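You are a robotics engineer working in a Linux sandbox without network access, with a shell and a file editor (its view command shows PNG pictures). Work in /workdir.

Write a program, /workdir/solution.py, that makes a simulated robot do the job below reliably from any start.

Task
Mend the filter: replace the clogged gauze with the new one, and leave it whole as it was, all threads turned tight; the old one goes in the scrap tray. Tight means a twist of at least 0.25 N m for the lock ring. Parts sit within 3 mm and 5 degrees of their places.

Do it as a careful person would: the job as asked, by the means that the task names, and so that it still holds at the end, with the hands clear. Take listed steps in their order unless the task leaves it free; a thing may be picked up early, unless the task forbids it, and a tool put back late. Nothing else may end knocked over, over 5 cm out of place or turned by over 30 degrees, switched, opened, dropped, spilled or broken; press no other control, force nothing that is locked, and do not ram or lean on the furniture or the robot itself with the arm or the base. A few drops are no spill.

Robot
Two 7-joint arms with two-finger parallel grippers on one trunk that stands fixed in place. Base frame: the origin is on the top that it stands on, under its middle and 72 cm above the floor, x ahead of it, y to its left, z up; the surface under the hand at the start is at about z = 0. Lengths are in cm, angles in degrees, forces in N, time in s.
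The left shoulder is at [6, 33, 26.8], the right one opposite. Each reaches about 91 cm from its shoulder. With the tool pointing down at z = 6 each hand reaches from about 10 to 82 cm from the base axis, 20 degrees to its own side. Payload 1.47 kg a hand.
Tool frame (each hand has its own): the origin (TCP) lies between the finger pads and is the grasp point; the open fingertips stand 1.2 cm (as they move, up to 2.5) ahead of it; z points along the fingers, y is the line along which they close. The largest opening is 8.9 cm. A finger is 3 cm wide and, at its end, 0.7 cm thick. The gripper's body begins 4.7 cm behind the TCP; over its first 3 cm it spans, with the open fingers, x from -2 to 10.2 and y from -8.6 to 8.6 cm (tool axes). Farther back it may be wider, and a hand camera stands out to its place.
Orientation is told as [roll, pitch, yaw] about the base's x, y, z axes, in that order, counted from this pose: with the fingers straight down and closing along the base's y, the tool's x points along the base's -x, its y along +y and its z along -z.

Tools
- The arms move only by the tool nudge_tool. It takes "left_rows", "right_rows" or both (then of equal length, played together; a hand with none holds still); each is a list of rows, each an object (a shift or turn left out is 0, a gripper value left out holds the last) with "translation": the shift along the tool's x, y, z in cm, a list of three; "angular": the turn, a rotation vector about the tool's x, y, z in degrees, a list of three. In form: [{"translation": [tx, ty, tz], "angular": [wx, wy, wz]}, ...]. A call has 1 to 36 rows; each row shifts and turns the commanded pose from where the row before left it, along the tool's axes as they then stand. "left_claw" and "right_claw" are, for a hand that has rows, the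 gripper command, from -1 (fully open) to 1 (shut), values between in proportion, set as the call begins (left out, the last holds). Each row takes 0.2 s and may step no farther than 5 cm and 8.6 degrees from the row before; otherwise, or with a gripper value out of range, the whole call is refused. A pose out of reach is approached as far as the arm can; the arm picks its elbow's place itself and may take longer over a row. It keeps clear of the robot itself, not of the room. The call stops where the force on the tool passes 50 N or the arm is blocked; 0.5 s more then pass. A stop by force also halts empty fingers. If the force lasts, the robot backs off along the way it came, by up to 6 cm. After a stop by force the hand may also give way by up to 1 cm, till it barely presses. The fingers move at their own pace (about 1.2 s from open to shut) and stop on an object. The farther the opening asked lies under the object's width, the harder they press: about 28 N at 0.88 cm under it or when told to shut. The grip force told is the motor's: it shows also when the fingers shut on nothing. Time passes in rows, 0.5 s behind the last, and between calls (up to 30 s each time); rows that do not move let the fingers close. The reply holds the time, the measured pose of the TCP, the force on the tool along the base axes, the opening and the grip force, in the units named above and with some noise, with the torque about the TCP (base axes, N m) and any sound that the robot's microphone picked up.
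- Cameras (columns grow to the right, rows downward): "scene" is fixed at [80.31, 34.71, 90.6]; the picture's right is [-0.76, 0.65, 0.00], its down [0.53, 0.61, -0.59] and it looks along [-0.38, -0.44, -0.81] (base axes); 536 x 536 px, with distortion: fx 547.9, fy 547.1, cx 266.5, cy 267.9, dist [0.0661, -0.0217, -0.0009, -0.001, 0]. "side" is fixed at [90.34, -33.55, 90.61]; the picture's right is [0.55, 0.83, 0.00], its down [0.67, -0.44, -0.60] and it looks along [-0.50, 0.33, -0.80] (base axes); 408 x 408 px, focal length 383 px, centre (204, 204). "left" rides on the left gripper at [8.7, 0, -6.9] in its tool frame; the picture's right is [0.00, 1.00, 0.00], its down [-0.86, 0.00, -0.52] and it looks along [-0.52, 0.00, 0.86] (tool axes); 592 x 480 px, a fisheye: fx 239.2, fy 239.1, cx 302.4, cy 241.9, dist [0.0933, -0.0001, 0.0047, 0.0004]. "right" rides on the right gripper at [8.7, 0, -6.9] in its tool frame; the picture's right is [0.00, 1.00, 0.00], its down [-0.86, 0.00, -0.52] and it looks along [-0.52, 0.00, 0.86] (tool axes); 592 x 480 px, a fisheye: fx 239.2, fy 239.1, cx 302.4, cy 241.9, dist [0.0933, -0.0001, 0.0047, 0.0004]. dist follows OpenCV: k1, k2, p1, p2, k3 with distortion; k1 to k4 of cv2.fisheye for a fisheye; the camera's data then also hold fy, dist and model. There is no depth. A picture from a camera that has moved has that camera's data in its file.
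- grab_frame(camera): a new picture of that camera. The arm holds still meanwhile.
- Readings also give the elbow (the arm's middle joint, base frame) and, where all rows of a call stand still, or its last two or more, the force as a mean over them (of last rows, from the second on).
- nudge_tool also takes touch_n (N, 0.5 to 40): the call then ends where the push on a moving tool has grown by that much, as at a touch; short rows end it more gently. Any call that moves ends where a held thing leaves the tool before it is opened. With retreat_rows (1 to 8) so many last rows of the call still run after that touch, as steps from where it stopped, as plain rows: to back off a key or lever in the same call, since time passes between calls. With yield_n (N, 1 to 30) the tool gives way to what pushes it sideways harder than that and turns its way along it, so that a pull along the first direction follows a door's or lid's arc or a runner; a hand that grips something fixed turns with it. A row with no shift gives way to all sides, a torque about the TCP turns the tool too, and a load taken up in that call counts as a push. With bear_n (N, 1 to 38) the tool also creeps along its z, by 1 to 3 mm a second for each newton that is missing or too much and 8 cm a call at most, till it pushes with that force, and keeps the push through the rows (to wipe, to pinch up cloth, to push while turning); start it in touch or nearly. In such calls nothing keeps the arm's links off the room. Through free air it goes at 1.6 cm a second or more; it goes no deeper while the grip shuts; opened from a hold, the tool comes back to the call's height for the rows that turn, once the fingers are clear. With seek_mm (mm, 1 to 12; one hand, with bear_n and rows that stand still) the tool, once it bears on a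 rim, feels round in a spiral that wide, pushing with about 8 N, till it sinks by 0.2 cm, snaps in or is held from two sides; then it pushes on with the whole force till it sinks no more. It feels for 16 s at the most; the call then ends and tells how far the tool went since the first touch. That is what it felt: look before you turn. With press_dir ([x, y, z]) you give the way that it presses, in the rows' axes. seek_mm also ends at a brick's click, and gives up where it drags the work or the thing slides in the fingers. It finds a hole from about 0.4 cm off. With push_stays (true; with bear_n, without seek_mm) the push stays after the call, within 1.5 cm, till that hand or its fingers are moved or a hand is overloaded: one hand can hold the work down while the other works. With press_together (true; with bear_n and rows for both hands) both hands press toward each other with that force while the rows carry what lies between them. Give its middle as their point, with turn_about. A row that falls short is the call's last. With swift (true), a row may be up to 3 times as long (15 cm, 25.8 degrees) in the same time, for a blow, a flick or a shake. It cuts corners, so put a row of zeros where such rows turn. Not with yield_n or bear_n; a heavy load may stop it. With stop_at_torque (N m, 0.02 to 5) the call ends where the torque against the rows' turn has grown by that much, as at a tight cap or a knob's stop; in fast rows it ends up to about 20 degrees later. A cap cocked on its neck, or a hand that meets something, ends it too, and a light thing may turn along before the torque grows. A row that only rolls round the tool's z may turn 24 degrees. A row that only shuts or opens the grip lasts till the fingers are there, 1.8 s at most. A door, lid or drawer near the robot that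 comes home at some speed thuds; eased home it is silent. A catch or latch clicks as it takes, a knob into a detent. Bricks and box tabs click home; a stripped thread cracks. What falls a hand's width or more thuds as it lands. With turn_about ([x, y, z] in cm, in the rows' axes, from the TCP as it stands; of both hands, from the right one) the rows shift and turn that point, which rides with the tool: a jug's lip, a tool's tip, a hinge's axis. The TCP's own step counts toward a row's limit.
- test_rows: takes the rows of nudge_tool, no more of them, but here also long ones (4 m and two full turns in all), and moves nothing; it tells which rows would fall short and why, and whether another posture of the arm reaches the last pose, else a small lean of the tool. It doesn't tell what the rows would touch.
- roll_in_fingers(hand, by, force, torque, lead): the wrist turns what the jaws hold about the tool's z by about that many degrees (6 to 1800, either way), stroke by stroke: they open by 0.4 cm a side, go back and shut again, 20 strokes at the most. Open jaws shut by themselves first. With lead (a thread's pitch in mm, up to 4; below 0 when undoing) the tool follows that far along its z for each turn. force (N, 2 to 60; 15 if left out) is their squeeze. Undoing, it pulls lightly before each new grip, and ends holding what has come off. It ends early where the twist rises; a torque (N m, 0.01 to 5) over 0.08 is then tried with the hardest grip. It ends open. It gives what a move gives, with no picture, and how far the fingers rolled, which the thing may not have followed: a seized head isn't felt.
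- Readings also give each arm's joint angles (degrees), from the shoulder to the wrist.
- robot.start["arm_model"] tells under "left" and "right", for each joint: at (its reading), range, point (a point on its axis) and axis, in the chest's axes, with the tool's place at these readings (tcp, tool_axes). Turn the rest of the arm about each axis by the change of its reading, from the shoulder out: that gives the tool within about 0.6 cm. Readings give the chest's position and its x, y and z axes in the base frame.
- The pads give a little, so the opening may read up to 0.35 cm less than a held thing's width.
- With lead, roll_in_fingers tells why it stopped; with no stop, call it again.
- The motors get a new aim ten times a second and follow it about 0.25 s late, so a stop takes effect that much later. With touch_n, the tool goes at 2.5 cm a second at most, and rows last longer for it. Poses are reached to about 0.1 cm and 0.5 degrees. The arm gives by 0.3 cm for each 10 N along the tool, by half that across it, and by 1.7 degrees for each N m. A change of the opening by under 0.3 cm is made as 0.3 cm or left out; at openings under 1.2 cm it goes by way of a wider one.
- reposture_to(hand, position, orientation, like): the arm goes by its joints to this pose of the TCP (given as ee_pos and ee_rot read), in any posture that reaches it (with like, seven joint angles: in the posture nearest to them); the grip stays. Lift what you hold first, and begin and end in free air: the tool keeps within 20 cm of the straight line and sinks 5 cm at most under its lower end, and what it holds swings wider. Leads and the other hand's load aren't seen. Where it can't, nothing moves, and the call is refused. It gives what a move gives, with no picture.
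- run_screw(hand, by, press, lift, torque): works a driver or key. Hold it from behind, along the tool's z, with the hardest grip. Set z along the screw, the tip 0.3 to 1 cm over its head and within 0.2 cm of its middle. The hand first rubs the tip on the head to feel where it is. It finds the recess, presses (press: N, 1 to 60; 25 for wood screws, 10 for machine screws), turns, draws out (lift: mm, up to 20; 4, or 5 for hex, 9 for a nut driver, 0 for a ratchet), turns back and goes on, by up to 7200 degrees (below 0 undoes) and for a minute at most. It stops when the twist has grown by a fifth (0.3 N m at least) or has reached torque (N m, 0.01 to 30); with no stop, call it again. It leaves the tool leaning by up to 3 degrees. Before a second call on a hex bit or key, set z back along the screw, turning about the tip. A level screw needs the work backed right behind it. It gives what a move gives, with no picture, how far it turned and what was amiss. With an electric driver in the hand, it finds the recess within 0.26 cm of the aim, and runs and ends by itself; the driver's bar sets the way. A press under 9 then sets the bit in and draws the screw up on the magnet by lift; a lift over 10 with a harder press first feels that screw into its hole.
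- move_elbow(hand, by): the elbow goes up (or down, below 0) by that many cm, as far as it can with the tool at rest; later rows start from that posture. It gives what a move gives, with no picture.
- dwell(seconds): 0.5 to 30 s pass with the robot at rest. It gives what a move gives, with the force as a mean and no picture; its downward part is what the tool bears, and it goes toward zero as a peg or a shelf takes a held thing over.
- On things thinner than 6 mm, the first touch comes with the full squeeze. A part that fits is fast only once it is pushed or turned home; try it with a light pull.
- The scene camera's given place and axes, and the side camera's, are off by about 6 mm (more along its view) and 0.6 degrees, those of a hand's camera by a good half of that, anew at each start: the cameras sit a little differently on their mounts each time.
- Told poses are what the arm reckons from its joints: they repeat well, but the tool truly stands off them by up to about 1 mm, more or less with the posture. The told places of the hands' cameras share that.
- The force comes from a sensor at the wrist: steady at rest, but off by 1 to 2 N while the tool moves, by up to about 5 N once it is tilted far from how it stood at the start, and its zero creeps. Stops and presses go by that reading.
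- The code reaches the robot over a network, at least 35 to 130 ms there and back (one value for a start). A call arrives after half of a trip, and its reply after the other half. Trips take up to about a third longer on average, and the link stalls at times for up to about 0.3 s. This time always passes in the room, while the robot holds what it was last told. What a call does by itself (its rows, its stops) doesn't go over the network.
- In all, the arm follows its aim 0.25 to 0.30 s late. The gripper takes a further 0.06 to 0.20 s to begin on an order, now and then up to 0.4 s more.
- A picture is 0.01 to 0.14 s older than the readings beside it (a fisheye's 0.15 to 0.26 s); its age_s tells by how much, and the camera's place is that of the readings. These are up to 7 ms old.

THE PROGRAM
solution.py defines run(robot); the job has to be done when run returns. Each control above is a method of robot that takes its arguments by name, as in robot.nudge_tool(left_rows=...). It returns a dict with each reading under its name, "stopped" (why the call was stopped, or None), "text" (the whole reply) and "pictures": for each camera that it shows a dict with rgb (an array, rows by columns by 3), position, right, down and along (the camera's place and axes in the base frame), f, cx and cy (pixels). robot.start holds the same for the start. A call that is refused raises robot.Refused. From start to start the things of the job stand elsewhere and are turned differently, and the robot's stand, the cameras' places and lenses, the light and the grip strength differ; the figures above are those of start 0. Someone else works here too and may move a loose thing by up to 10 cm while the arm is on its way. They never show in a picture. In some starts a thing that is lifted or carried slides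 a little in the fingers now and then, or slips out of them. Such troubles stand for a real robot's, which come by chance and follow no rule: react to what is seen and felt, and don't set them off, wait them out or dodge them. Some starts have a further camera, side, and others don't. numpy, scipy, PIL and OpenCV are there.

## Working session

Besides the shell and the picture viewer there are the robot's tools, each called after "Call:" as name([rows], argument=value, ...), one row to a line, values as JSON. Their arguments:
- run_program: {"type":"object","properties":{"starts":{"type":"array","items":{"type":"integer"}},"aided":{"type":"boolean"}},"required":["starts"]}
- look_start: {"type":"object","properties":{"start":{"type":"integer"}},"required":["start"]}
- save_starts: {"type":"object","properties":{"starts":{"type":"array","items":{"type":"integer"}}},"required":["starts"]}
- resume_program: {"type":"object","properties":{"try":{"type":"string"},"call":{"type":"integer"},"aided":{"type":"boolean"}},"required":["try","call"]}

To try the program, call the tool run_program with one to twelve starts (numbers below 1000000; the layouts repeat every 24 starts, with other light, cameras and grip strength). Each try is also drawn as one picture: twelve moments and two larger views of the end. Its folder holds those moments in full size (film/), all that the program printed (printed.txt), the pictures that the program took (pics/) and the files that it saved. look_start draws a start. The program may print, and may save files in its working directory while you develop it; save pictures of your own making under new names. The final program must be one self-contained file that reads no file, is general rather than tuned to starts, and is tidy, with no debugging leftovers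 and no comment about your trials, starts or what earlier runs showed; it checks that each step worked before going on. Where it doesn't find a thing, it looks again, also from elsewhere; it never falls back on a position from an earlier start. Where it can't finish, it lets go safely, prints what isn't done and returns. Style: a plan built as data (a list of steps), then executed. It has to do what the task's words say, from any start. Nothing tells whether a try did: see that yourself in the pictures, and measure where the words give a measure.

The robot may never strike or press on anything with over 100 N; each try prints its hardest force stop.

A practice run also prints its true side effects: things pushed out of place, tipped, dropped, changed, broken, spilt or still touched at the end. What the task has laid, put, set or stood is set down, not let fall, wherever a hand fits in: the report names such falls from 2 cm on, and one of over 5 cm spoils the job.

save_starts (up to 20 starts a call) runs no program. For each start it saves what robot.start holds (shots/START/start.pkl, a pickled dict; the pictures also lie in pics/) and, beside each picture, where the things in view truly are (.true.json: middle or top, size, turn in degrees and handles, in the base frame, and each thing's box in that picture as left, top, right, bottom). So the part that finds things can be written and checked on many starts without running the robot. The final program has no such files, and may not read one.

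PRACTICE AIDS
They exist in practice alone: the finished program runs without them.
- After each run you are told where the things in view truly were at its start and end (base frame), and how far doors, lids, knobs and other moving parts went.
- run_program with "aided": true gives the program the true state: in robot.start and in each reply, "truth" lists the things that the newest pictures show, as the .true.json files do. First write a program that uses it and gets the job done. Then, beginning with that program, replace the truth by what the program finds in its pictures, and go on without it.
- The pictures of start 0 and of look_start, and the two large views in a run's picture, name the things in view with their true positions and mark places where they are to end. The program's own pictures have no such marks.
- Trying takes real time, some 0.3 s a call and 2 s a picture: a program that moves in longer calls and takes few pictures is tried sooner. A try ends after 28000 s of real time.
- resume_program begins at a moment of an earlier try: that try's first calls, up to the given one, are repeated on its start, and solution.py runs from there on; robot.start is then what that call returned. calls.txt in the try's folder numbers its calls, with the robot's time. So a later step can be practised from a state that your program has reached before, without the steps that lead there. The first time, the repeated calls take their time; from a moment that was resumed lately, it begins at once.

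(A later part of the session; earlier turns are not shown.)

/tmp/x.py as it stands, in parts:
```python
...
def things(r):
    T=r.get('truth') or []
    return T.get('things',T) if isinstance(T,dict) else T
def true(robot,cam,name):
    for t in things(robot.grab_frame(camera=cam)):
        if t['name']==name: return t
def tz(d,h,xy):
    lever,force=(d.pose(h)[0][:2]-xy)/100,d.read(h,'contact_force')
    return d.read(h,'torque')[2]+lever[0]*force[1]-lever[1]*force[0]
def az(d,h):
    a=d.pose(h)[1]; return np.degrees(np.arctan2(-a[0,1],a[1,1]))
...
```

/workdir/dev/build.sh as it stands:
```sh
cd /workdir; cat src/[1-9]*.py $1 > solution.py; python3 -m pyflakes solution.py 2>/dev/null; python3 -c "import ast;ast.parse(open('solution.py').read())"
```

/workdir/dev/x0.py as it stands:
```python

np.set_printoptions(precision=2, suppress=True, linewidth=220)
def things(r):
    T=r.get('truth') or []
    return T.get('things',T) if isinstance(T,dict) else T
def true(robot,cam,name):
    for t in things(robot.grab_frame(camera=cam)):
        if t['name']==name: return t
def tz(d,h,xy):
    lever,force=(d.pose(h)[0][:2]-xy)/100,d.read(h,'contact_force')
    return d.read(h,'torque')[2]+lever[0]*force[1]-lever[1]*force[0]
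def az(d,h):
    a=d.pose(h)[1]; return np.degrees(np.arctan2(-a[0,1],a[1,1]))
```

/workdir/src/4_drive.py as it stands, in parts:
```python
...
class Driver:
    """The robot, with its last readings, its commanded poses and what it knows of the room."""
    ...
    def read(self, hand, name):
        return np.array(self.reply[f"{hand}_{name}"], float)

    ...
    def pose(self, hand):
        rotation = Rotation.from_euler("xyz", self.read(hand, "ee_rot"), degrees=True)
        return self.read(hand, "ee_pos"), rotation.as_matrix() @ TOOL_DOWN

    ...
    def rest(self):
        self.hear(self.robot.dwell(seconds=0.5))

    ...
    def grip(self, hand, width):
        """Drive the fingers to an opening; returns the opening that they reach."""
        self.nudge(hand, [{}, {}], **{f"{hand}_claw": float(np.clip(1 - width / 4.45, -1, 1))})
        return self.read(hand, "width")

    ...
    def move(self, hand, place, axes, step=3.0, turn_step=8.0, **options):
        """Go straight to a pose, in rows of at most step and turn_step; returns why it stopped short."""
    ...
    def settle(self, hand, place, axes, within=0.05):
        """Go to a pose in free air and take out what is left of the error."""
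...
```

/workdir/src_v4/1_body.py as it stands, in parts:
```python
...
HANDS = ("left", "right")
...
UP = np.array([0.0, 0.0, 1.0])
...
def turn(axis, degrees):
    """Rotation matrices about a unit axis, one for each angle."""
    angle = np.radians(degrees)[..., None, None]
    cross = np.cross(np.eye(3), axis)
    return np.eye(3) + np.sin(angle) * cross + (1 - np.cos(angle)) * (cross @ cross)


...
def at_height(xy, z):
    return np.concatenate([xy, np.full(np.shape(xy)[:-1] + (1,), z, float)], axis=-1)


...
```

```bash
cd /workdir; sed -n 483,518p runs/057_start143/calls.txt | awk '{printf "%s:%.1f%s ", $1, $2-p, substr($4,1,1); p=$2}'; echo; grep grab_frame runs/057_start135/calls.txt | tail -4;  awk '{printf "%s:%.1f%s ", $1, $2-p, substr($4,1,1); p=$2}' runs/057_start135/calls.txt | tail -c 1100
```

```text
483:772.0g 484:1.0n 485:1.1d 486:4.2n 487:2.1n 488:0.8n 489:1.0d 490:0.8n 491:1.0d 492:0.8n 493:1.0d 494:1.1d 495:1.0d 496:1.1d 497:1.5n 498:0.8n 499:1.1d 500:1.0d 501:1.1d 502:0.7n 503:1.1d 504:1.0d 505:1.1d 506:0.7n 507:1.1d 508:1.0d 509:1.0d 510:1.4n 511:1.4n 512:1.4n 513:2.1n 514:1.5r 515:1.5r 516:1.4r 517:1.1d 518:0.0g 
552 880.0 s grab_frame
596 931.3 s grab_frame
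609 950.4 s grab_frame
649 1005.9 s grab_frame
n 533:2.8n 534:0.8n 535:1.1d 536:2.1n 537:2.8n 538:1.3n 539:2.8n 540:0.8n 541:1.1d 542:2.4n 543:1.4n 544:1.4n 545:1.2n 546:2.4n 547:1.7n 548:3.3r 549:3.0r 550:1.2r 551:1.1d 552:0.0g 553:0.9n 554:1.1d 555:4.4n 556:1.9n 557:0.8n 558:1.1d 559:0.8n 560:1.0d 561:1.1d 562:1.0d 563:1.1d 564:1.6n 565:0.7n 566:1.1d 567:1.1d 568:1.1d 569:0.8n 570:1.0d 571:1.1d 572:1.0d 573:0.8n 574:1.1d 575:1.0d 576:1.1d 577:0.8n 578:1.1d 579:1.0d 580:1.1d 581:1.0n 582:1.0d 583:1.1d 584:1.1d 585:0.9n 586:1.0d 587:1.1d 588:1.1d 589:1.3n 590:1.4n 591:1.4n 592:2.0n 593:1.6r 594:1.4r 595:1.1d 596:0.1g 597:0.9n 598:1.0n 599:1.0d 600:1.6n 601:0.8n 602:1.1d 603:2.1n 604:3.4n 605:3.3n 606:1.5r 607:1.2r 608:1.1d 609:0.1g 610:0.9n 611:1.8n 612:0.8n 613:1.1d 614:0.8n 615:1.1d 616:1.5n 617:1.1d 618:1.5n 619:1.1d 620:0.8n 621:1.0d 622:4.2n 623:1.4n 624:0.8n 625:1.1d 626:0.7n 627:1.1d 628:0.8n 629:1.0d 630:0.8n 631:1.1d 632:0.8n 633:1.0d 634:1.9n 635:1.4n 636:1.0n 637:1.0d 638:3.8n 639:5.3n 640:1.4n 641:1.4n 642:1.6n 643:2.7n 644:1.2n 645:1.6n 646:1.0n 647:0.8n 648:1.0d 649:0.1g 650:1.8r 651:2.1r 652:1.1r 653:1.6r 654:1.6r 
```

```bash
cd /workdir; cat > /tmp/x1.py <<'EOF'
def run(robot):
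    d=Driver(robot); t=true(robot,'scene','lock ring'); xy=np.array(t['centre'][:2])
    h=min(HANDS,key=lambda h:np.linalg.norm(d.pose(h)[0][:2]-xy)); a=az(d,h); place,axes=d.pose(h)
    def tw():
        v=[]
        for _ in range(3): d.rest(); v.append(tz(d,h,xy))
        return np.mean(v)
    zero=tw(); print(h,'width',d.read(h,'width'),'->',d.grip(h,4.9)); out=[]
    for k in np.arange(0.5,9,0.5):
        R=turn(UP,k); c=at_height(xy,0); d.move(h,c+R@(place-c),R@axes); out.append(round(tw()-zero,2))
    print('torque while undoing',np.array(out))
EOF
cat dev/x0.py /tmp/x1.py > /tmp/x.py; sh dev/build.sh /tmp/x.py
```

```text
(no output)
```

Call:
resume_program(try="057_start143", call=510, aided=true)

```text
start 143: the program ran to its end; ended at 875 s after 73 calls; force stops 0; side effects: sf ring is still touched; picture: runs/065_start143/film.png
truly, at the start (base frame, cm): gauze middle [24.4, -0.1, 2.9], turned -1.0 degrees; filter canister middle [16.0, 20.0, 11.3], turned 90.0 degrees; magnet rod middle [16.0, 20.0, 13.9], turned 90.0 degrees; lock ring middle [16.0, 20.0, 7.3], turned 90.0 degrees; scrap top [17.4, 47.1, 0.4], turned 72.0 degrees; scrap tray middle [17.4, 47.1, 1.3], turned 72.0 degrees
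truly, at the end (base frame, cm): flow baffle middle [16.0, 20.0, 13.0], turned 90.0 degrees; filter canister middle [16.0, 20.1, 11.3], turned -49.0 degrees; magnet rod middle [12.1, -3.9, 3.6], turned -15.0 degrees; lock ring middle [16.0, 20.0, 7.3], turned 81.0 degrees; clogged gauze middle [17.0, 47.0, 3.3], turned -75.0 degrees; scrap top [17.4, 47.1, 0.4], turned 72.0 degrees; magnet stand middle [12.0, -3.9, 1.5], turned 90.0 degrees; scrap tray middle [17.4, 47.1, 1.3], turned 72.0 degrees; leaflet middle [-13.5, 28.9, 13.3], turned 90.0 degrees
right width 7.49 -> 5.92
torque while undoing [-0.31 -0.04  0.19  0.13 -0.09  0.34  0.12 -0.36  0.16 -0.13  0.11  0.04 -0.3   0.11  0.03 -0.33 -0.11]
```

Call:
resume_program(try="057_start135", call=589, aided=true)

```text
start 135: the program ran to its end; ended at 995 s after 73 calls; force stops 0; side effects: sf ring is still touched; picture: runs/066_start135/film.png
truly, at the start (base frame, cm): gauze middle [6.2, 5.7, 2.9], turned 1.0 degrees; filter canister middle [9.0, -15.0, 11.3], turned -90.0 degrees; magnet rod middle [9.0, -15.0, 13.9], turned -90.0 degrees; lock ring middle [9.0, -15.0, 7.3], turned -90.0 degrees; scrap top [2.2, -51.1, 0.4], turned -114.0 degrees; leaflet middle [32.5, -48.8, 13.3], turned -86.0 degrees
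truly, at the end (base frame, cm): gauze middle [9.0, -14.9, 9.9], turned -14.0 degrees; filter canister middle [9.0, -14.9, 11.3], turned -90.0 degrees; magnet rod middle [13.1, 9.1, 3.6], turned -60.0 degrees; lock ring middle [9.0, -15.0, 7.3], turned 75.0 degrees; clogged gauze middle [2.0, -51.1, 3.3], turned 98.0 degrees; scrap top [2.2, -51.1, 0.4], turned -114.0 degrees; magnet stand middle [13.0, 9.0, 1.5], turned -90.0 degrees; scrap tray middle [2.2, -51.1, 1.3], turned -114.0 degrees; leaflet middle [32.5, -48.8, 13.3], turned -86.0 degrees
left width 7.48 -> 5.91
torque while undoing [-0.02  0.13  0.15  0.05  0.    0.25 -0.11  0.24 -0.28 -0.25  0.01 -0.18  0.   -0.23 -0.09 -0.2  -0.35]
```

```bash
cd /workdir; for f in runs/053_start{91,96,98,104,105,106}/log.txt; do echo $f; grep "twist" $f | sed 's/.*twist//' | tr '\n' ' '; echo; done; ls dev; cat > /tmp/x1.py <<'EOF'
def run(robot):
    d=Driver(robot); t=true(robot,'scene','lock ring'); xy=np.array(t['centre'][:2]); print(t)
    h=min(HANDS,key=lambda h:np.linalg.norm(d.pose(h)[0][:2]-xy)); a=az(d,h); place,axes=d.pose(h)
    def tw():
        v=[]
        for _ in range(6): d.rest(); v.append(tz(d,h,xy))
        return np.array(v)
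    z=tw(); zero=z.mean(); print(z,h,'width',d.read(h,'width'),'->',d.grip(h,4.9),d.read(h,'finger_force'))
    for k in np.arange(0,26,1.0):
        R=turn(UP,k); c=at_height(xy,0); d.move(h,c+R@(place-c),R@axes); v=tw()-zero
        t=true(robot,h,'lock ring')
        print(k,'hand %.1f'%(az(d,h)-a),'ring',t and t.get('turn'),v,'mean %.2f'%v.mean(),d.read(h,'contact_force'),d.read(h,'width'),d.read(h,'finger_force'))
EOF
cat dev/x0.py /tmp/x1.py > /tmp/x.py; sh dev/build.sh /tmp/x.py
```

```text
runs/053_start91/log.txt

runs/053_start96/log.txt
 [-0.16 -0.17 -0.17]  [-0.19 -0.19 -0.2 ]  [ 0.15 -0.19  0.  ]  [0.35 0.44 0.43] 
runs/053_start98/log.txt
 [0.06 0.05 0.06]  [0.08 0.1  0.08]  [0.13 0.47 0.24]  [0.9  0.87 0.75] 
runs/053_start104/log.txt
 [0.07 0.03 0.07]  [-0.   -0.01 -0.01]  [ 0.44 -0.37  0.49]  [ 0.28  0.33 -0.13]  [ 0.31 -0.04  0.32]  [ 0.29 -0.07  0.31]  [0.55 0.08 0.42]  [0.54 0.16 0.3 ] 
runs/053_start105/log.txt
 [-0.05 -0.06 -0.07]  [ 0.01 -0.02 -0.02]  [0.14 0.53 0.46]  [0.58 0.61 0.33] 
runs/053_start106/log.txt
 [ 0.01 -0.01 -0.01]  [0.02 0.01 0.01]  [0.69 0.22 0.49]  [1.13 1.05 0.77] 
aid.py
build.sh
cam0.py
col.py
common.py
e1.py
e10.py
e11.py
e12.py
e13.py
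e14.py
e15.py
e16.py
e17.py
e18.py
e19.py
e2.py
e20.py
e21.py
e22.py
e3.py
e4.py
e5.py
e6.py
e7.py
e8.py
e9.py
ed.py
f1.py
f2.py
f3.py
f4.py
f5.py
fake.py
fit1.py
fit2.py
fkcheck.py
g1.py
g2.py
g3.py
g4.py
g5.py
g6.py
g7.py
g8.py
g9.py
good_056.py
h1.py
h2.py
h3.py
held.py
kin0.py
lib.py
list.py
mk.sh
mont.py
old_feel.py
ov.py
ov2.py
prof.py
r1.py
r2.py
r3.py
rect.py
rooms.pkl
shape.py
sheet.py
sv.py
t1.py
t2.py
t2b.py
t3.py
t4.py
t5.py
t6.py
t7.py
t8.py
t9.py
tab.py
tile.py
truth.py
x0.py
x1.py
x2.py
x3.py
x4.py
x5.py
x6.py
x_feel.py
y1.py
y2.py
y3.py
```

Call:
resume_program(try="057_start143", call=510, aided=true)

```text
start 143: the program ran to its end; ended at 996 s after 216 calls; force stops 0; side effects: sf ring is still touched; picture: runs/067_start143/film.png
truly, at the start (base frame, cm): gauze middle [24.4, -0.1, 2.9], turned -1.0 degrees; filter canister middle [16.0, 20.0, 11.3], turned 90.0 degrees; magnet rod middle [16.0, 20.0, 13.9], turned 90.0 degrees; lock ring middle [16.0, 20.0, 7.3], turned 90.0 degrees; scrap top [17.4, 47.1, 0.4], turned 72.0 degrees; scrap tray middle [17.4, 47.1, 1.3], turned 72.0 degrees
truly, at the end (base frame, cm): filter canister middle [16.0, 20.1, 11.3], turned -49.0 degrees; magnet rod middle [12.1, -3.9, 3.6], turned -15.0 degrees; lock ring middle [16.0, 20.0, 7.3], turned 97.0 degrees; clogged gauze middle [17.0, 47.0, 3.3], turned -75.0 degrees; scrap top [17.4, 47.1, 0.4], turned 72.0 degrees; magnet stand middle [12.0, -3.9, 1.5], turned 90.0 degrees; scrap tray middle [17.4, 47.1, 1.3], turned 72.0 degrees; leaflet middle [-13.5, 28.9, 13.3], turned 90.0 degrees
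 5.92 23.0
1.0 hand 1.4 ring None [-0.36  0.02  0.44  0.46 -0.01 -0.01] mean 0.09 [-1.  -5.7 -0.2] 5.92 23.2
2.0 hand 2.3 ring None [-0.01 -0.37 -0.34 -0.29 -0.29  0.09] mean -0.20 [-0.1 -6.9  1.2] 5.92 22.4
3.0 hand 3.4 ring None [-0.42  0.08  0.14  0.44  0.47  0.46] mean 0.19 [-0.5 -6.3  2.1] 5.92 22.9
4.0 hand 4.5 ring None [0.   0.32 0.4  0.   0.46 0.46] mean 0.28 [-0.6 -6.3  1.7] 5.89 22.0
5.0 hand 5.3 ring None [0.15 0.35 0.38 0.11 0.11 0.13] mean 0.21 [-0.8 -6.5 -0.3] 5.89 21.9
6.0 hand 6.1 ring None [-0.22 -0.13 -0.17 -0.41 -0.38 -0.37] mean -0.28 [-1.4 -9.4 -0.4] 5.89 21.7
7.0 hand 7.1 ring None [-0.66 -0.04 -0.09 -0.07 -0.06 -0.04] mean -0.16 [-1.7 -7.9  0. ] 5.89 21.5
8.0 hand 8.0 ring None [-0.33 -0.23 -0.17 -0.13 -0.49 -0.17] mean -0.25 [-1.8 -7.9 -0.1] 5.89 21.7
9.0 hand 8.9 ring None [-0.22 -0.42 -0.36 -0.33 -0.32 -0.57] mean -0.37 [-1.7 -8.4 -0.2] 5.89 21.7
10.0 hand 9.8 ring None [-0.82 -0.75 -0.7  -0.06 -0.38 -0.32] mean -0.51 [-1.5 -8.8  2.8] 5.89 22.0
11.0 hand 10.5 ring None [-0.79 -0.74 -0.42 -0.37 -0.34 -0.33] mean -0.50 [-1.3 -7.   0.7] 5.92 22.0
12.0 hand 11.7 ring None [-0.89 -0.55 -0.19 -0.25 -0.25 -0.21] mean -0.39 [-1.3 -7.3  1.2] 5.92 22.5
13.0 hand 12.8 ring None [-0.83 -0.59 -0.47 -0.05 -0.27 -0.21] mean -0.40 [-1.4 -7.9  2.9] 5.92 22.6
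14.0 hand 13.8 ring None [-0.18 -0.29 -0.2  -0.35 -0.37 -0.34] mean -0.29 [-1.9 -7.8 -0.3] 5.92 22.6
15.0 hand 14.6 ring None [-0.65 -0.17 -0.38 -0.32 -0.54 -0.52] mean -0.43 [-1.4 -8.6 -0.3] 5.92 22.5
16.0 hand 15.9 ring None [-0.48 -0.35 -0.48 -0.44 -0.44 -0.03] mean -0.37 [-0.9 -7.6 -0.5] 5.92 22.7
17.0 hand 17.0 ring None [-0.28 -0.25 -0.31  0.26  0.26  0.2 ] mean -0.02 [-0.2 -5.5 -0.2] 5.92 22.9
18.0 hand 18.3 ring None [-0.16 -0.11  0.09  0.1   0.15  0.04] mean 0.02 [-0.6 -7.7  0. ] 5.92 22.4
19.0 hand 19.1 ring None [-0.   -0.02 -0.03 -0.    0.02  0.  ] mean -0.01 [ 0.3 -6.4  0.8] 5.92 22.0
20.0 hand 20.2 ring None [-0.02 -0.03 -0.    0.02  0.02 -0.06] mean -0.01 [ 0.3 -7.3  0.5] 5.92 22.3
21.0 hand 21.3 ring None [-0.03 -0.03 -0.03  0.01 -0.04  0.02] mean -0.01 [-1.  -8.7  0.7] 5.92 22.4
22.0 hand 22.1 ring None [-0.03 -0.05 -0.05 -0.05 -0.06 -0.05] mean -0.05 [ 0.4 -7.6  1. ] 5.92 22.0
23.0 hand 23.3 ring None [-0.04 -0.05 -0.05 -0.03 -0.04 -0.04] mean -0.04 [-0.7 -8.3  0.7] 5.89 22.4
24.0 hand 24.3 ring None [-0.02 -0.02  0.01 -0.02 -0.04 -0.  ] mean -0.02 [ 0.5 -7.1  1.5] 5.89 21.9
25.0 hand 25.1 ring None [-0.02 -0.02 -0.03  0.02 -0.03 -0.01] mean -0.01 [ 0.2 -6.5  0.5] 5.89 21.8
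```

```bash
cd /workdir; head -4 runs/067_start143/printed.txt; cat > /tmp/x1.py <<'EOF'
def run(robot):
    d=Driver(robot); t=true(robot,'scene','lock ring'); xy=np.array(t['centre'][:2])
    h=min(HANDS,key=lambda h:np.linalg.norm(d.pose(h)[0][:2]-xy)); a=az(d,h); place,axes=d.pose(h); c=at_height(xy,0)
    def tw(n=4):
        v=[]
        for _ in range(n): d.rest(); v.append(tz(d,h,xy))
        return np.array(v)
    def go(k,**o): R=turn(UP,k); return d.move(h,c+R@(place-c),R@axes,**o)
    def ring():
        t=true(robot,h,'lock ring') or true(robot,'scene','lock ring'); return [v for k,v in t.items() if 'turn' in k or 'yaw' in k]
    zero=tw().mean(); print('ring',ring(),'grip',d.grip(h,4.9),tw()-zero)
    for k in range(1,STEPS+1):
        go(-k); v=tw()-zero; print('tighten',k,'hand %.1f'%(az(d,h)-a),v,'mean %.2f'%v.mean(),ring())
    d.grip(h,7.5); print('let go',ring()); go(-STEPS-0.0); d.settle(h,*d.aim[h]); d.grip(h,4.9); out=[]; rs=[]
    for k in range(1,27):
        go(k-STEPS); out.append((tw()-zero).mean()); rs+=ring()
    print('undo',np.array(out)); print(rs)
EOF
for n in 0; do (cat dev/x0.py; echo "STEPS=$n"; cat /tmp/x1.py) > /tmp/x.py; sh dev/build.sh /tmp/x.py; done; cp /tmp/x1.py dev/x_tight.py
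```

```text
{'name': 'lock ring', 'centre': [16.0, 20.0, 7.3], 'size': [5.9, 5.9, 2.3], 'yaw': 81.0, 'tilt': 0, 'foot_top_z': [6.2, 8.5]}
[-0.03 -0.05 -0.04 -0.04 -0.04 -0.04] right width 7.49 -> 5.92 22.9
0.0 hand 0.3 ring None [0.46 0.48 0.5  0.19 0.19 0.2 ] mean 0.34 [ 0.2 -4.2  0. ] 5.92 23.0
1.0 hand 1.4 ring None [-0.36  0.02  0.44  0.46 -0.01 -0.01] mean 0.09 [-1.  -5.7 -0.2] 5.92 23.2
```

Call:
resume_program(try="057_start143", call=496, aided=true)

```text
start 143: the program ran to its end; ended at 941 s after 179 calls; force stops 0; side effects: sf ring is still touched; picture: runs/068_start143/film.png
truly, at the start (base frame, cm): gauze middle [24.4, -0.1, 2.9], turned -1.0 degrees; filter canister middle [16.0, 20.0, 11.3], turned 90.0 degrees; magnet rod middle [16.0, 20.0, 13.9], turned 90.0 degrees; lock ring middle [16.0, 20.0, 7.3], turned 90.0 degrees; scrap top [17.4, 47.1, 0.4], turned 72.0 degrees; scrap tray middle [17.4, 47.1, 1.3], turned 72.0 degrees
truly, at the end (base frame, cm): flow baffle middle [16.0, 20.0, 13.0], turned 90.0 degrees; filter canister middle [16.0, 20.1, 11.3], turned -49.0 degrees; magnet rod middle [12.1, -3.9, 3.6], turned -15.0 degrees; lock ring middle [16.0, 20.0, 7.3], turned 83.0 degrees; clogged gauze middle [17.0, 47.0, 3.3], turned -75.0 degrees; scrap top [17.4, 47.1, 0.4], turned 72.0 degrees; magnet stand middle [12.0, -3.9, 1.5], turned 90.0 degrees; scrap tray middle [17.4, 47.1, 1.3], turned 72.0 degrees; leaflet middle [-13.5, 28.9, 13.3], turned 90.0 degrees
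ring [81.0] grip 5.92 [-0.1   0.25  0.27  0.27]
let go [81.0]
undo [ 0.02  0.32  0.04 -0.4  -0.54 -0.33 -0.55 -0.7  -0.57 -0.47 -0.69 -0.1  -0.23 -0.28 -0.29 -0.47 -0.4  -0.23 -0.35 -0.07 -0.25 -0.03 -0.26 -0.29 -0.6  -0.7 ]
[81.0, 81.0, 81.0, 81.0, 81.0, 81.0, 82.0, 82.0, 82.0, 82.0, 82.0, 82.0, 82.0, 82.0, 82.0, 82.0, 82.0, 82.0, 82.0, 82.0, 82.0, 82.0, 82.0, 82.0, 82.0, 83.0]
```

```bash
cd /workdir; ls runs | head -70 | tr '\n' ' '; echo; grep -l -i "torque\|tz(" dev/*.py | tr '\n' ' '; echo; for f in dev/x[1-6].py; do echo "## $f"; head -c 900 $f; done
```

```text
003_start0 004_start0 005_start0 006_start0 007_start0 008_start0 009_start0 010_start0 011_start0 012_start0 013_start0 014_start0 015_start0 016_start0 017_start0 018_start0 019_start21 020_start4 021_start4 022_start0 023_start0 024_start1 024_start11 024_start12 024_start14 024_start3 024_start4 024_start5 024_start7 025_start1 026_start1 027_start14 028_start1 029_start14 030_start11 031_start1 031_start11 032_start11 033_start11 034_start24 034_start26 034_start27 034_start28 034_start29 034_start31 034_start33 034_start36 034_start38 034_start39 034_start41 034_start45 035_start24 036_start24 037_start24 038_start24 039_start28 040_start49 040_start54 042_start56 042_start58 042_start59 042_start61 042_start64 042_start66 042_start67 042_start68 042_start70 042_start71 042_start73 043_start64 
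dev/aid.py dev/e13.py dev/e15.py dev/fake.py dev/good_056.py dev/lib.py dev/x0.py dev/x1.py dev/x2.py dev/x3.py dev/x5.py dev/x_tight.py 
## dev/x1.py
def run(robot):
    d=Driver(robot); h='right'; xy=np.array([41.2,-5.02]); a=75.0
    def sample(tag,n=6,pic=True):
        T=[];F=[];W=[]
        for _ in range(n):
            d.rest(); T.append(tz(d,h,xy)); F.append(d.read(h,'contact_force')); W.append((d.read(h,'width'),d.read(h,'finger_force')))
        t=true(robot,h,'lock ring') if pic else None
        print(tag,'az %.1f'%az(d,h),'T',np.array(T),'mean %.2f'%np.mean(T),'F',np.mean(F,0).round(1),'w',np.mean(W,0),'ring',t and (t['yaw'],t['centre']))
    sample('open',2)
    d.grip(h,4.9); print(d.reply['text']); sample('gripped',8)
    d.reply=robot.dwell(seconds=3); print(d.reply['text'])
    for s in [1]*6+[-1]*14:
        a+=s; d.move(h,*ring_pose(xy,a)); sample('cmd %.0f'%a)
    d.grip(h,7.5); sample('open',2)
## dev/x2.py
def run(robot):
    d=Driver(robot); h='right'; xy=np.array([41.2,-5.02]); a=75.0
    def sample(tag,n=6,pic=True):
        T=[];F=[];W=[];A=[]
        for _ in range(n):
            d.rest(); T.append(tz(d,h,xy)); F.append(d.read(h,'contact_force')); W.append((d.read(h,'width'),d.read(h,'finger_force'))); A.append(az(d,h))
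        t=true(robot,h,'lock ring') if pic else None
        print(tag,'az %.2f'%np.mean(A),'T',np.array(T),'mean %.2f'%np.mean(T),'ring',t and (t['yaw']))
    def extra(): 
        e=[l for l in d.reply['text'].split('\n') if l and not l.startswith(('t:','left_','right_','chest','left joints','right joints','head pan'))]
        if e: print(e)
    d.grip(h,4.9); sample('gripped',8)
    for s in [-2]*6+[-3]*12:
        a+=s; d.move(h,*ring_pose(xy,a)); extra(); sample('cmd %.0f'%a)
    d.grip(h,7.5); sample('open',2)
## dev/x3.py

def run(robot):
    d=Driver(robot); h='right'
    def st(tag):
        T={t['name']:t for t in things(robot.grab_frame(camera=h))}
        print('   ',tag,[(n[:4],T[n]['centre'],T[n]['yaw'],T[n]['tilt']) for n in ('flow baffle','clogged gauze') if n in T],'F',d.read(h,'contact_force'),'T',d.read(h,'torque'),flush=True)
        return T
    hold=hold_on(h,BAFFLE,0.0); yaw0=az(d,h)
    T=st('start')
    xy0=np.array([41.07,-15.09])
    for twist,off in ((23,(0,0)),(0,(0,0)),(-23,(0,0)),(11,(0,0)),(23,(-0.1,0.1)),(0,(0,0))):
        xy=xy0+off; yaw=yaw0
        pose=lambda lift: held_pose(hold,xy,13.9+lift,yaw)
        print('twist',twist,'off',off)
        d.settle(h,*pose(1.6),within=0.15); d.move(h,*pose(0),step=0.5,touch_n=3); d.settle(h,*pose(0))
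        d.grip(h,2.7); st('gripped')
        if twist:
            yaw+=twist; d.move(h,*pose(-0.08),turn_step=2.0); st('twisted')
        ## dev/x4.py

def run(robot):
    d=Driver(robot); h='right'; rng=np.random.default_rng(2)
    def st(tag):
        T={t['name']:t for t in things(robot.grab_frame(camera=h))}
        b,g=T['flow baffle'],T['clogged gauze']
        print('   ',tag,'baffle',b['centre'],b['tilt'],'gauze',g['centre'],g['tilt'],'rel',b['yaw']-g['yaw'],'F',d.read(h,'contact_force'),'w',d.read(h,'width'),flush=True)
        return b,g
    def path(poses,**o):
        start,now=d.aim[h]; rows=[]
        for p,a in poses:
            rows.append({'translation':(now.T@(p-start)).tolist(),'angular':Rotation.from_matrix(now.T@a).as_rotvec(degrees=True).tolist()}); start,now=p,a
        d.aim[h]=(start,now); return d.nudge(h,rows,**o)
    yaw=az(d,h); xy0=np.array([41.03,-15.03])
    for trial in range(26):
        bite=1.4
        hold=hold_on(h,BAFFLE._replace(bite=bite),0.0)
        xy=xy0+rng.normal(0,0.08,2)
        pose=la## dev/x5.py

def run(robot):
    d=Driver(robot); h='right'
    def st(tag):
        T={t['name']:t for t in things(robot.grab_frame(camera=h))}
        print('   ',tag,[(n[-8:],T[n]['centre'],T[n]['yaw'],T[n]['tilt']) for n in ('filter canister','lock ring','flow baffle','gauze') if n in T],'F',d.read(h,'contact_force'),'T',d.read(h,'torque'),flush=True)
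        return T
    hold=hold_on(h,CANISTER,0.0); yaw=15.0; xy=np.array([21.19,25.04])
    pose=lambda lift,off=0.0,t=0.0: held_pose(hold,xy+off,15.2+lift,yaw+t)
    short=lambda: round(d.pose(h)[0][2]-pose(0)[0][2],2)
    st('start')
    d.move(h,*pose(rise(CANISTER))); d.settle(h,*pose(8.2)); st('clear')
    d.move(h,*pose(4),step=0.15,touch_n=2); st('at %s'%short())
    d.move(h,*pose(3),step=0.15,touch_n=2); st('at %s'%short())
    d.move(h,*pose(-0.5),step=0.15,touch_n=2); st('blocked %s'%short())
    for t in (5,11,-11):
        s=short()
  ## dev/x6.py

def run(robot):
    d=Driver(robot); h='right'
    def st(tag):
        T={t['name']:t for t in things(robot.grab_frame(camera=h))}
        print('   ',tag[:40],'lift %.2f'%(d.pose(h)[0][2]-p[2]),[(n[-4:],T[n]['centre'],T[n]['yaw'],T[n]['tilt']) for n in ('filter canister','lock ring','flow baffle','clogged gauze') if n in T],'F',d.read(h,'contact_force'),'w',d.read(h,'width'),d.read(h,'finger_force'),flush=True)
        return T
    p,R=d.pose(h)
    d.grip(h,3.9)
    s=d.move(h,p+UP*1.3,R,step=0.1,touch_n=5); st('first %s'%s)
    for k in range(1,9):
        s=d.move(h,p+UP*(1.3+0.99*k),R,step=0.5,touch_n=5); st('second %s'%s)
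```

```bash
cd /workdir; for r in $(ls runs | head -45); do if grep -q "mean\|torque\|Tz\| T " runs/$r/printed.txt 2>/dev/null; then echo "$r $(wc -l < runs/$r/printed.txt)"; fi; done | tr '\n' ';'; echo; cut -c1-110 runs/032_start11/printed.txt | grep "^cmd\|^grip\|^open"; echo; cut -c1-110 runs/033_start11/printed.txt; cut -c1-140 runs/032_start11/printed.txt | tail -3 | head -1
```

```text
003_start0 55;004_start0 20;005_start0 15;006_start0 25;007_start0 38;008_start0 42;009_start0 68;010_start0 48;011_start0 10;012_start0 45;013_start0 82;014_start0 47;015_start0 39;016_start0 38;017_start0 33;018_start0 46;020_start4 19;023_start0 116;025_start1 43;026_start1 28;027_start14 28;028_start1 18;029_start14 18;030_start11 14;032_start11 66;033_start11 20;
open az 74.9 T [0.02 0.06] mean 0.04 F [-0.4  0.8  0.3] w [7.49 0.05] ring (90.0, [41.0, -5.0, 7.3])
gripped az 75.1 T [ 0.18  0.07 -0.16 -0.18  0.06  0.22  0.24  0.24] mean 0.08 F [-3.4  2.   1.4] w [ 5.92 27.4
cmd 76 az 76.1 T [-0.1   0.06  0.22  0.21 -0.16 -0.16] mean 0.01 F [-4.5  0.4  1.8] w [ 5.92 27.55] ring (91.0
cmd 77 az 77.2 T [-0.16 -0.08 -0.06 -0.2  -0.08 -0.  ] mean -0.10 F [-2.6  2.   1.1] w [ 5.92 26.88] ring (92.
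cmd 78 az 78.1 T [ 0.14  0.14  0.15  0.05 -0.1  -0.1 ] mean 0.05 F [-3.2  1.4  1. ] w [ 5.92 27.03] ring (93.0
cmd 79 az 79.2 T [-0.08 -0.04 -0.13  0.11  0.03  0.02] mean -0.01 F [-3.1  1.3  0.8] w [ 5.92 27.12] ring (93.
cmd 80 az 80.1 T [-0.04 -0.03 -0.05 -0.04 -0.   -0.03] mean -0.03 F [-2.5  2.   1.4] w [ 5.92 26.8 ] ring (94.
cmd 81 az 81.1 T [-0.04 -0.   -0.02 -0.    0.01 -0.02] mean -0.01 F [-2.7  2.3  1.6] w [ 5.92 27.2 ] ring (96.
cmd 80 az 80.2 T [ 0.06  0.02  0.03  0.03 -0.02  0.05] mean 0.03 F [-4.5  0.4  2.4] w [ 5.92 27.08] ring (95.0
cmd 79 az 79.3 T [0.15 0.13 0.15 0.12 0.07 0.12] mean 0.12 F [-4.7  0.2  1.8] w [ 5.92 27.03] ring (94.0, [41.
cmd 78 az 78.2 T [ 0.19  0.15 -0.08 -0.12 -0.13 -0.02] mean -0.00 F [-4.9  0.3  2.9] w [ 5.92 27.03] ring (92.
cmd 77 az 77.3 T [ 0.18  0.19 -0.14 -0.16 -0.19 -0.2 ] mean -0.05 F [-4.3  0.4  2.8] w [ 5.92 26.82] ring (91.
cmd 76 az 76.2 T [ 0.23  0.2   0.26  0.06 -0.2  -0.05] mean 0.08 F [-5.   0.5  3. ] w [ 5.92 26.82] ring (90.0
cmd 75 az 75.3 T [ 0.12 -0.03 -0.19 -0.17 -0.11  0.27] mean -0.02 F [-4.6  0.7  3. ] w [ 5.92 27.17] ring (89.
cmd 74 az 74.4 T [0.27 0.24 0.08 0.3  0.19 0.34] mean 0.24 F [-4.9  0.3  3.4] w [ 5.92 26.87] ring (88.0, [41.
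cmd 73 az 73.5 T [ 0.35  0.29  0.26  0.41 -0.05 -0.17] mean 0.18 F [-4.8  0.4  2.4] w [ 5.92 26.87] ring (87.0
cmd 72 az 72.4 T [0.44 0.31 0.13 0.43 0.41 0.43] mean 0.36 F [-5.5 -0.2  2.4] w [ 5.92 27.17] ring (87.0, [41.
cmd 71 az 71.7 T [0.47 0.41 0.4  0.34 0.31 0.24] mean 0.36 F [-4.1  0.2  2.5] w [ 5.92 26.9 ] ring (86.0, [41.
cmd 70 az 70.5 T [0.49 0.42 0.14 0.39 0.37 0.46] mean 0.38 F [-4.7 -0.1  3.2] w [ 5.92 27.2 ] ring (85.0, [41.
cmd 69 az 69.7 T [0.54 0.28 0.31 0.33 0.38 0.01] mean 0.31 F [-3.1  1.7  2.1] w [ 5.92 27.13] ring (84.0, [41.
cmd 68 az 68.5 T [0.51 0.38 0.24 0.46 0.44 0.5 ] mean 0.42 F [-5.  -0.8  3.8] w [ 5.92 27.2 ] ring (83.0, [41.
cmd 67 az 67.5 T [0.38 0.51 0.45 0.4  0.46 0.53] mean 0.46 F [-3.3  1.1  1.6] w [ 5.92 26.98] ring (82.0, [41.
open az 67.5 T [ 0. -0.] mean -0.00 F [0.2 0.6 0.8] w [7.55 0.1 ] ring (82.0, [41.0, -5.0, 7.3])

gripped az 75.02 T [-0.18 -0.14 -0.18 -0.14 -0.16 -0.18 -0.07 -0.03] mean -0.14 ring None
cmd 73 az 73.40 T [ 0.3   0.35  0.23 -0.1   0.07 -0.08] mean 0.13 ring None
cmd 71 az 71.53 T [0.34 0.08 0.43 0.45 0.33 0.31] mean 0.32 ring None
cmd 69 az 69.83 T [ 0.46  0.28  0.48  0.49  0.28 -0.08] mean 0.32 ring None
cmd 67 az 67.73 T [0.64 0.33 0.21 0.37 0.56 0.44] mean 0.43 ring None
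cmd 65 az 65.85 T [0.6  0.61 0.24 0.21 0.29 0.43] mean 0.39 ring None
cmd 63 az 64.14 T [0.83 0.86 0.28 0.47 0.77 0.16] mean 0.56 ring None
cmd 60 az 61.67 T [0.89 1.08 0.53 0.61 0.95 0.73] mean 0.80 ring None
cmd 57 az 57.93 T [0.64 0.46 0.32 0.2  0.27 0.67] mean 0.43 ring None
cmd 54 az 54.56 T [0.2  0.32 0.51 0.4  0.14 0.45] mean 0.34 ring None
cmd 51 az 51.70 T [ 0.29  0.21 -0.07  0.51  0.46  0.45] mean 0.31 ring None
cmd 48 az 49.28 T [0.78 0.67 0.84 0.58 0.55 0.49] mean 0.65 ring None
cmd 45 az 46.45 T [0.83 0.93 0.86 0.61 0.63 0.51] mean 0.73 ring None
cmd 42 az 43.37 T [0.69 0.68 0.7  0.73 0.4  0.71] mean 0.65 ring None
cmd 39 az 40.08 T [0.71 0.83 0.85 0.44 0.77 0.71] mean 0.72 ring None
cmd 36 az 36.84 T [0.58 0.34 0.54 0.32 0.19 0.17] mean 0.36 ring None
cmd 33 az 33.67 T [0.27 0.51 0.12 0.07 0.41 0.44] mean 0.30 ring None
cmd 30 az 30.87 T [0.68 0.67 0.61 0.61 0.7  0.51] mean 0.63 ring None
cmd 27 az 28.57 T [0.76 0.81 0.86 0.63 0.65 0.59] mean 0.71 ring None
open az 28.23 T [0.03 0.03] mean 0.03 ring None
cmd 68 az 68.5 T [0.51 0.38 0.24 0.46 0.44 0.5 ] mean 0.42 F [-5.  -0.8  3.8] w [ 5.92 27.2 ] ring (83.0, [41.0, -5.0, 7.3])
```

```bash
cd /workdir; sed -n 110,330p runs/056_start124/calls.txt | awk '{printf "%s:%.1f%s ", $1, $2-p, substr($4,1,1); p=$2}'; cat > dev/x_state.py <<'EOF'
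def run(robot):
    d=Driver(robot)
    for h in HANDS: print(h,d.pose(h)[0],d.read(h,'ee_rot'),d.read(h,'contact_force'),d.read(h,'width'),d.read(h,'finger_force'))
    seen={}
    for cam in ('right','left','scene'):
        for t in things(robot.grab_frame(camera=cam)): seen[t['name']]=t
    t=seen['lock ring']; print(t)
EOF
cat dev/x0.py dev/x_state.py > /tmp/x.py; sh dev/build.sh /tmp/x.py
```

```text
110:186.4n 111:1.9n 112:0.9n 113:1.1d 114:0.9n 115:1.2d 116:0.9n 117:1.1d 118:1.1d 119:1.2d 120:1.1d 121:1.7n 122:4.9n 123:1.5n 124:1.5n 125:1.5n 126:2.4n 127:2.5r 128:3.3r 129:1.1d 130:0.2g 131:1.2n 132:1.1d 133:3.3n 134:1.1n 135:2.8n 136:0.9n 137:1.2d 138:2.2n 139:4.9n 140:1.5n 141:1.3n 142:1.5n 143:1.1n 144:3.3r 145:1.2d 146:0.1g 147:1.2n 148:1.1d 149:3.3n 150:1.1n 151:2.8n 152:1.0n 153:1.2d 154:0.9n 155:1.2d 156:0.8n 157:1.2d 158:2.1n 159:4.9n 160:1.5n 161:1.3n 162:1.7n 163:1.1n 164:3.3r 165:1.2d 166:0.1g 167:1.2n 168:1.2d 169:3.3n 170:1.0n 171:2.9n 172:0.9n 173:1.3d 174:2.1n 175:5.0n 176:1.2n 177:1.4n 178:1.7n 179:1.1n 180:3.3r 181:1.2d 182:0.1g 183:1.2n 184:1.1d 185:3.3n 186:1.1n 187:2.9n 188:0.9n 189:1.1d 190:1.9n 191:4.9n 192:1.3n 193:1.3n 194:1.5n 195:1.1n 196:3.3r 197:1.2d 198:0.1g 199:1.2n 200:1.1d 201:3.3n 202:1.1n 203:2.9n 204:0.9n 205:1.2d 206:1.8n 207:5.1n 208:1.3n 209:1.3n 210:1.7n 211:1.0n 212:3.4r 213:1.1d 214:0.2g 215:1.2n 216:1.1d 217:3.3n 218:1.1n 219:2.9n 220:0.9n 221:1.1d 222:1.8n 223:4.9n 224:1.3n 225:1.3n 226:1.5n 227:1.7n 228:1.2r 229:1.7r 230:2.4r 231:1.2d 232:0.1g 233:1.2n 234:1.1n 235:1.1d 236:2.5n 237:0.9n 238:1.1d 239:0.9n 240:1.2d 241:0.9n 242:1.1d 243:0.9n 244:1.1d 245:2.3n 246:3.5n 247:1.8n 248:2.0n 249:1.7n 250:3.3n 251:2.5n 252:2.3r 253:3.5r 254:1.1d 255:0.2g 256:1.2n 257:1.1d 258:3.3n 259:1.1n 260:2.9n 261:0.9n 262:1.1d 263:1.7n 264:4.9n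 265:1.3n 266:1.3n 267:1.7n 268:1.1n 269:3.4r 270:1.2d 271:0.1g 272:1.1n 273:1.2d 274:3.3n 275:1.1n 276:2.9n 277:0.9n 278:1.1d 279:1.7n 280:4.9n 281:1.3n 282:1.3n 283:1.7n 284:1.0n 285:3.4r 286:1.2d 287:0.1g 288:1.2n 289:1.1d 290:3.3n 291:1.1n 292:2.9n 293:0.9n 294:1.1d 295:1.7n 296:4.9n 297:1.3n 298:1.5n 299:1.5n 300:1.1n 301:1.8r 302:2.6r 303:1.1d 304:0.2g 305:1.2n 306:1.1d 307:0.9n 308:1.1d 309:3.3n 310:1.1n 311:2.9n 312:0.9n 313:1.1d 314:0.9n 315:1.1d 316:1.7n 317:4.9n 318:1.3n 319:1.5n 320:1.7n 321:1.1n 322:3.4r 323:1.1d 324:0.2g 325:1.1n 326:1.2d 327:3.3n 328:1.0n 329:2.9n 330:0.9n 
```

Call:
resume_program(try="056_start124", call=126, aided=true)

```text
start 124: the program ran to its end; ended at 212 s after 3 calls; force stops 0; side effects: none; picture: runs/069_start124/film.png
truly, at the start (base frame, cm): gauze middle [34.3, 9.5, 2.9], turned -62.0 degrees; filter canister middle [21.0, 25.0, 11.3], turned 90.0 degrees; magnet rod middle [21.0, 25.0, 13.9], turned 90.0 degrees; lock ring middle [21.0, 25.0, 7.3], turned 90.0 degrees; scrap top [21.6, 52.0, 0.4], turned 83.0 degrees; scrap tray middle [21.6, 52.0, 1.3], turned 83.0 degrees; magnet stand middle [17.0, 1.0, 1.5], turned 90.0 degrees
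truly, at the end (base frame, cm): gauze middle [34.3, 9.5, 2.9], turned -62.0 degrees; filter canister middle [21.0, 25.0, 11.3], turned 90.0 degrees; magnet rod middle [17.0, 1.0, 3.6], turned 90.0 degrees; lock ring middle [21.0, 25.0, 7.3], turned 110.0 degrees; scrap top [21.6, 52.0, 0.4], turned 83.0 degrees; magnet stand middle [17.0, 1.0, 1.5], turned 90.0 degrees; scrap tray middle [21.6, 52.0, 1.3], turned 83.0 degrees; leaflet middle [-12.6, 45.1, 13.3], turned 83.0 degrees
left [14.29 87.09 28.54] [ 13.    7.2 -97.5] [ 0.3 -0.2  0. ] 6.0 0.1
right [24.59 23.31 20.2 ] [  0.2  45.1 -25.2] [-0.5 -0.2  0. ] 5.31 0.0
{'name': 'lock ring', 'centre': [21.0, 25.0, 7.3], 'size': [5.9, 5.9, 2.3], 'yaw': 110.0, 'tilt': 0, 'foot_top_z': [6.2, 8.5]}
```

Call:
resume_program(try="056_start124", call=163, aided=true)

```text
start 124: the program ran to its end; ended at 276 s after 3 calls; force stops 0; side effects: none; picture: runs/070_start124/film.png
truly, at the start (base frame, cm): gauze middle [34.3, 9.5, 2.9], turned -62.0 degrees; filter canister middle [21.0, 25.0, 11.3], turned 90.0 degrees; magnet rod middle [21.0, 25.0, 13.9], turned 90.0 degrees; lock ring middle [21.0, 25.0, 7.3], turned 90.0 degrees; scrap top [21.6, 52.0, 0.4], turned 83.0 degrees; scrap tray middle [21.6, 52.0, 1.3], turned 83.0 degrees; magnet stand middle [17.0, 1.0, 1.5], turned 90.0 degrees
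truly, at the end (base frame, cm): gauze middle [34.3, 9.5, 2.9], turned -62.0 degrees; filter canister middle [21.0, 25.0, 11.3], turned 90.0 degrees; magnet rod middle [17.0, 1.0, 3.6], turned 90.0 degrees; lock ring middle [21.0, 25.0, 7.6], turned -150.0 degrees; scrap top [21.6, 52.0, 0.4], turned 83.0 degrees; magnet stand middle [17.0, 1.0, 1.5], turned 90.0 degrees; scrap tray middle [21.6, 52.0, 1.3], turned 83.0 degrees; leaflet middle [-12.6, 45.1, 13.3], turned 83.0 degrees
left [14.29 87.09 28.54] [ 13.    7.2 -97.5] [ 0.4 -0.3  0.3] 6.0 0.1
right [21.26 24.78 17.15] [  0.   -0.2 -59.9] [-0.3  0.  -0.6] 5.31 0.0
{'name': 'lock ring', 'centre': [21.0, 25.0, 7.6], 'size': [5.9, 5.9, 2.3], 'yaw': -150.0, 'tilt': 0, 'foot_top_z': [6.4, 8.7]}
```

Call:
resume_program(try="056_start124", call=227, aided=true)

```text
start 124: the program ran to its end; ended at 390 s after 3 calls; force stops 0; side effects: none; picture: runs/071_start124/film.png
truly, at the start (base frame, cm): gauze middle [34.3, 9.5, 2.9], turned -62.0 degrees; filter canister middle [21.0, 25.0, 11.3], turned 90.0 degrees; magnet rod middle [21.0, 25.0, 13.9], turned 90.0 degrees; lock ring middle [21.0, 25.0, 7.3], turned 90.0 degrees; scrap top [21.6, 52.0, 0.4], turned 83.0 degrees; scrap tray middle [21.6, 52.0, 1.3], turned 83.0 degrees; magnet stand middle [17.0, 1.0, 1.5], turned 90.0 degrees
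truly, at the end (base frame, cm): gauze middle [34.3, 9.5, 2.9], turned -62.0 degrees; filter canister middle [21.0, 25.0, 11.3], turned 90.0 degrees; magnet rod middle [17.0, 1.0, 3.6], turned 90.0 degrees; lock ring middle [21.0, 25.0, 7.9], turned 52.0 degrees; scrap top [21.6, 52.0, 0.4], turned 83.0 degrees; magnet stand middle [17.0, 1.0, 1.5], turned 90.0 degrees; scrap tray middle [21.6, 52.0, 1.3], turned 83.0 degrees; leaflet middle [-12.6, 45.1, 13.3], turned 83.0 degrees
left [14.29 87.09 28.54] [ 13.    7.2 -97.5] [ 0.3 -0.3  0.3] 6.0 0.1
right [21.17 24.94 16.76] [  0.1  -0.2 -60.1] [-0.2  0.3 -0.6] 6.51 0.0
{'name': 'lock ring', 'centre': [21.0, 25.0, 7.9], 'size': [5.9, 5.9, 2.3], 'yaw': 52.0, 'tilt': 0, 'foot_top_z': [6.8, 9.1]}
```

Call:
resume_program(try="056_start124", call=195, aided=true)

```text
start 124: the program ran to its end; ended at 333 s after 3 calls; force stops 0; side effects: none; picture: runs/072_start124/film.png
truly, at the start (base frame, cm): gauze middle [34.3, 9.5, 2.9], turned -62.0 degrees; filter canister middle [21.0, 25.0, 11.3], turned 90.0 degrees; magnet rod middle [21.0, 25.0, 13.9], turned 90.0 degrees; lock ring middle [21.0, 25.0, 7.3], turned 90.0 degrees; scrap top [21.6, 52.0, 0.4], turned 83.0 degrees; scrap tray middle [21.6, 52.0, 1.3], turned 83.0 degrees; magnet stand middle [17.0, 1.0, 1.5], turned 90.0 degrees
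truly, at the end (base frame, cm): gauze middle [34.3, 9.5, 2.9], turned -62.0 degrees; filter canister middle [21.0, 25.0, 11.3], turned 90.0 degrees; magnet rod middle [17.0, 1.0, 3.6], turned 90.0 degrees; lock ring middle [21.0, 25.0, 7.9], turned -51.0 degrees; scrap top [21.6, 52.0, 0.4], turned 83.0 degrees; magnet stand middle [17.0, 1.0, 1.5], turned 90.0 degrees; scrap tray middle [21.6, 52.0, 1.3], turned 83.0 degrees; leaflet middle [-12.6, 45.1, 13.3], turned 83.0 degrees
left [14.29 87.09 28.54] [ 13.    7.2 -97.5] [ 0.3 -0.2  0. ] 6.0 0.1
right [21.11 24.83 16.64] [ -0.5  -0.2 -59.7] [-0.1  0.2 -0.3] 5.31 0.0
{'name': 'lock ring', 'centre': [21.0, 25.0, 7.9], 'size': [5.9, 5.9, 2.3], 'yaw': -51.0, 'tilt': 0, 'foot_top_z': [6.7, 9.0]}
```

Call:
resume_program(try="056_start124", call=211, aided=true)

```text
start 124: the program ran to its end; ended at 362 s after 3 calls; force stops 0; side effects: none; picture: runs/073_start124/film.png
truly, at the start (base frame, cm): gauze middle [34.3, 9.5, 2.9], turned -62.0 degrees; filter canister middle [21.0, 25.0, 11.3], turned 90.0 degrees; magnet rod middle [21.0, 25.0, 13.9], turned 90.0 degrees; lock ring middle [21.0, 25.0, 7.3], turned 90.0 degrees; scrap top [21.6, 52.0, 0.4], turned 83.0 degrees; scrap tray middle [21.6, 52.0, 1.3], turned 83.0 degrees; magnet stand middle [17.0, 1.0, 1.5], turned 90.0 degrees
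truly, at the end (base frame, cm): gauze middle [34.3, 9.5, 2.9], turned -62.0 degrees; filter canister middle [21.0, 25.0, 11.3], turned 90.0 degrees; magnet rod middle [17.0, 1.0, 3.6], turned 90.0 degrees; lock ring middle [21.0, 25.0, 7.9], turned 176.0 degrees; scrap top [21.6, 52.0, 0.4], turned 83.0 degrees; magnet stand middle [17.0, 1.0, 1.5], turned 90.0 degrees; scrap tray middle [21.6, 52.0, 1.3], turned 83.0 degrees; leaflet middle [-12.6, 45.1, 13.3], turned 83.0 degrees
left [14.29 87.09 28.54] [ 13.    7.2 -97.5] [ 0.4 -0.1  0.1] 6.0 0.1
right [21.15 24.86 16.84] [  0.   -0.3 -60.1] [ 0.1 -0.1 -0.5] 5.31 0.0
{'name': 'lock ring', 'centre': [21.0, 25.0, 7.9], 'size': [5.9, 5.9, 2.3], 'yaw': 176.0, 'tilt': 0, 'foot_top_z': [6.8, 9.1]}
```

Call:
resume_program(try="056_start124", call=247, aided=true)

```text
start 124: the program ran to its end; ended at 420 s after 3 calls; force stops 0; side effects: sf bowl is still touched; picture: runs/074_start124/film.png
truly, at the start (base frame, cm): gauze middle [34.3, 9.5, 2.9], turned -62.0 degrees; filter canister middle [21.0, 25.0, 11.3], turned 90.0 degrees; magnet rod middle [21.0, 25.0, 13.9], turned 90.0 degrees; lock ring middle [21.0, 25.0, 7.3], turned 90.0 degrees; scrap top [21.6, 52.0, 0.4], turned 83.0 degrees; scrap tray middle [21.6, 52.0, 1.3], turned 83.0 degrees; magnet stand middle [17.0, 1.0, 1.5], turned 90.0 degrees
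truly, at the end (base frame, cm): gauze middle [34.3, 9.5, 2.9], turned -62.0 degrees; flow baffle middle [21.0, 25.0, 13.0], turned 90.0 degrees; filter canister middle [21.0, 25.0, 21.4], turned 90.0 degrees; magnet rod middle [17.0, 1.0, 3.6], turned 90.0 degrees; lock ring middle [21.0, 25.0, 17.4], turned 52.0 degrees; clogged gauze middle [21.0, 25.0, 9.9], turned 90.0 degrees; scrap top [21.6, 52.0, 0.4], turned 83.0 degrees; magnet stand middle [17.0, 1.0, 1.5], turned 90.0 degrees; scrap tray middle [21.6, 52.0, 1.3], turned 83.0 degrees; leaflet middle [-12.6, 45.1, 13.3], turned 83.0 degrees
left [14.29 87.09 28.54] [ 13.    7.2 -97.5] [0.1 0.  0.2] 6.0 0.2
right [20.96 25.04 24.16] [ 0.1  0.  15. ] [-0.1  0.  -1.4] 4.29 22.0
{'name': 'lock ring', 'centre': [21.0, 25.0, 17.4], 'size': [5.9, 5.9, 2.3], 'yaw': 52.0, 'tilt': 0, 'foot_top_z': [16.2, 18.5]}
```

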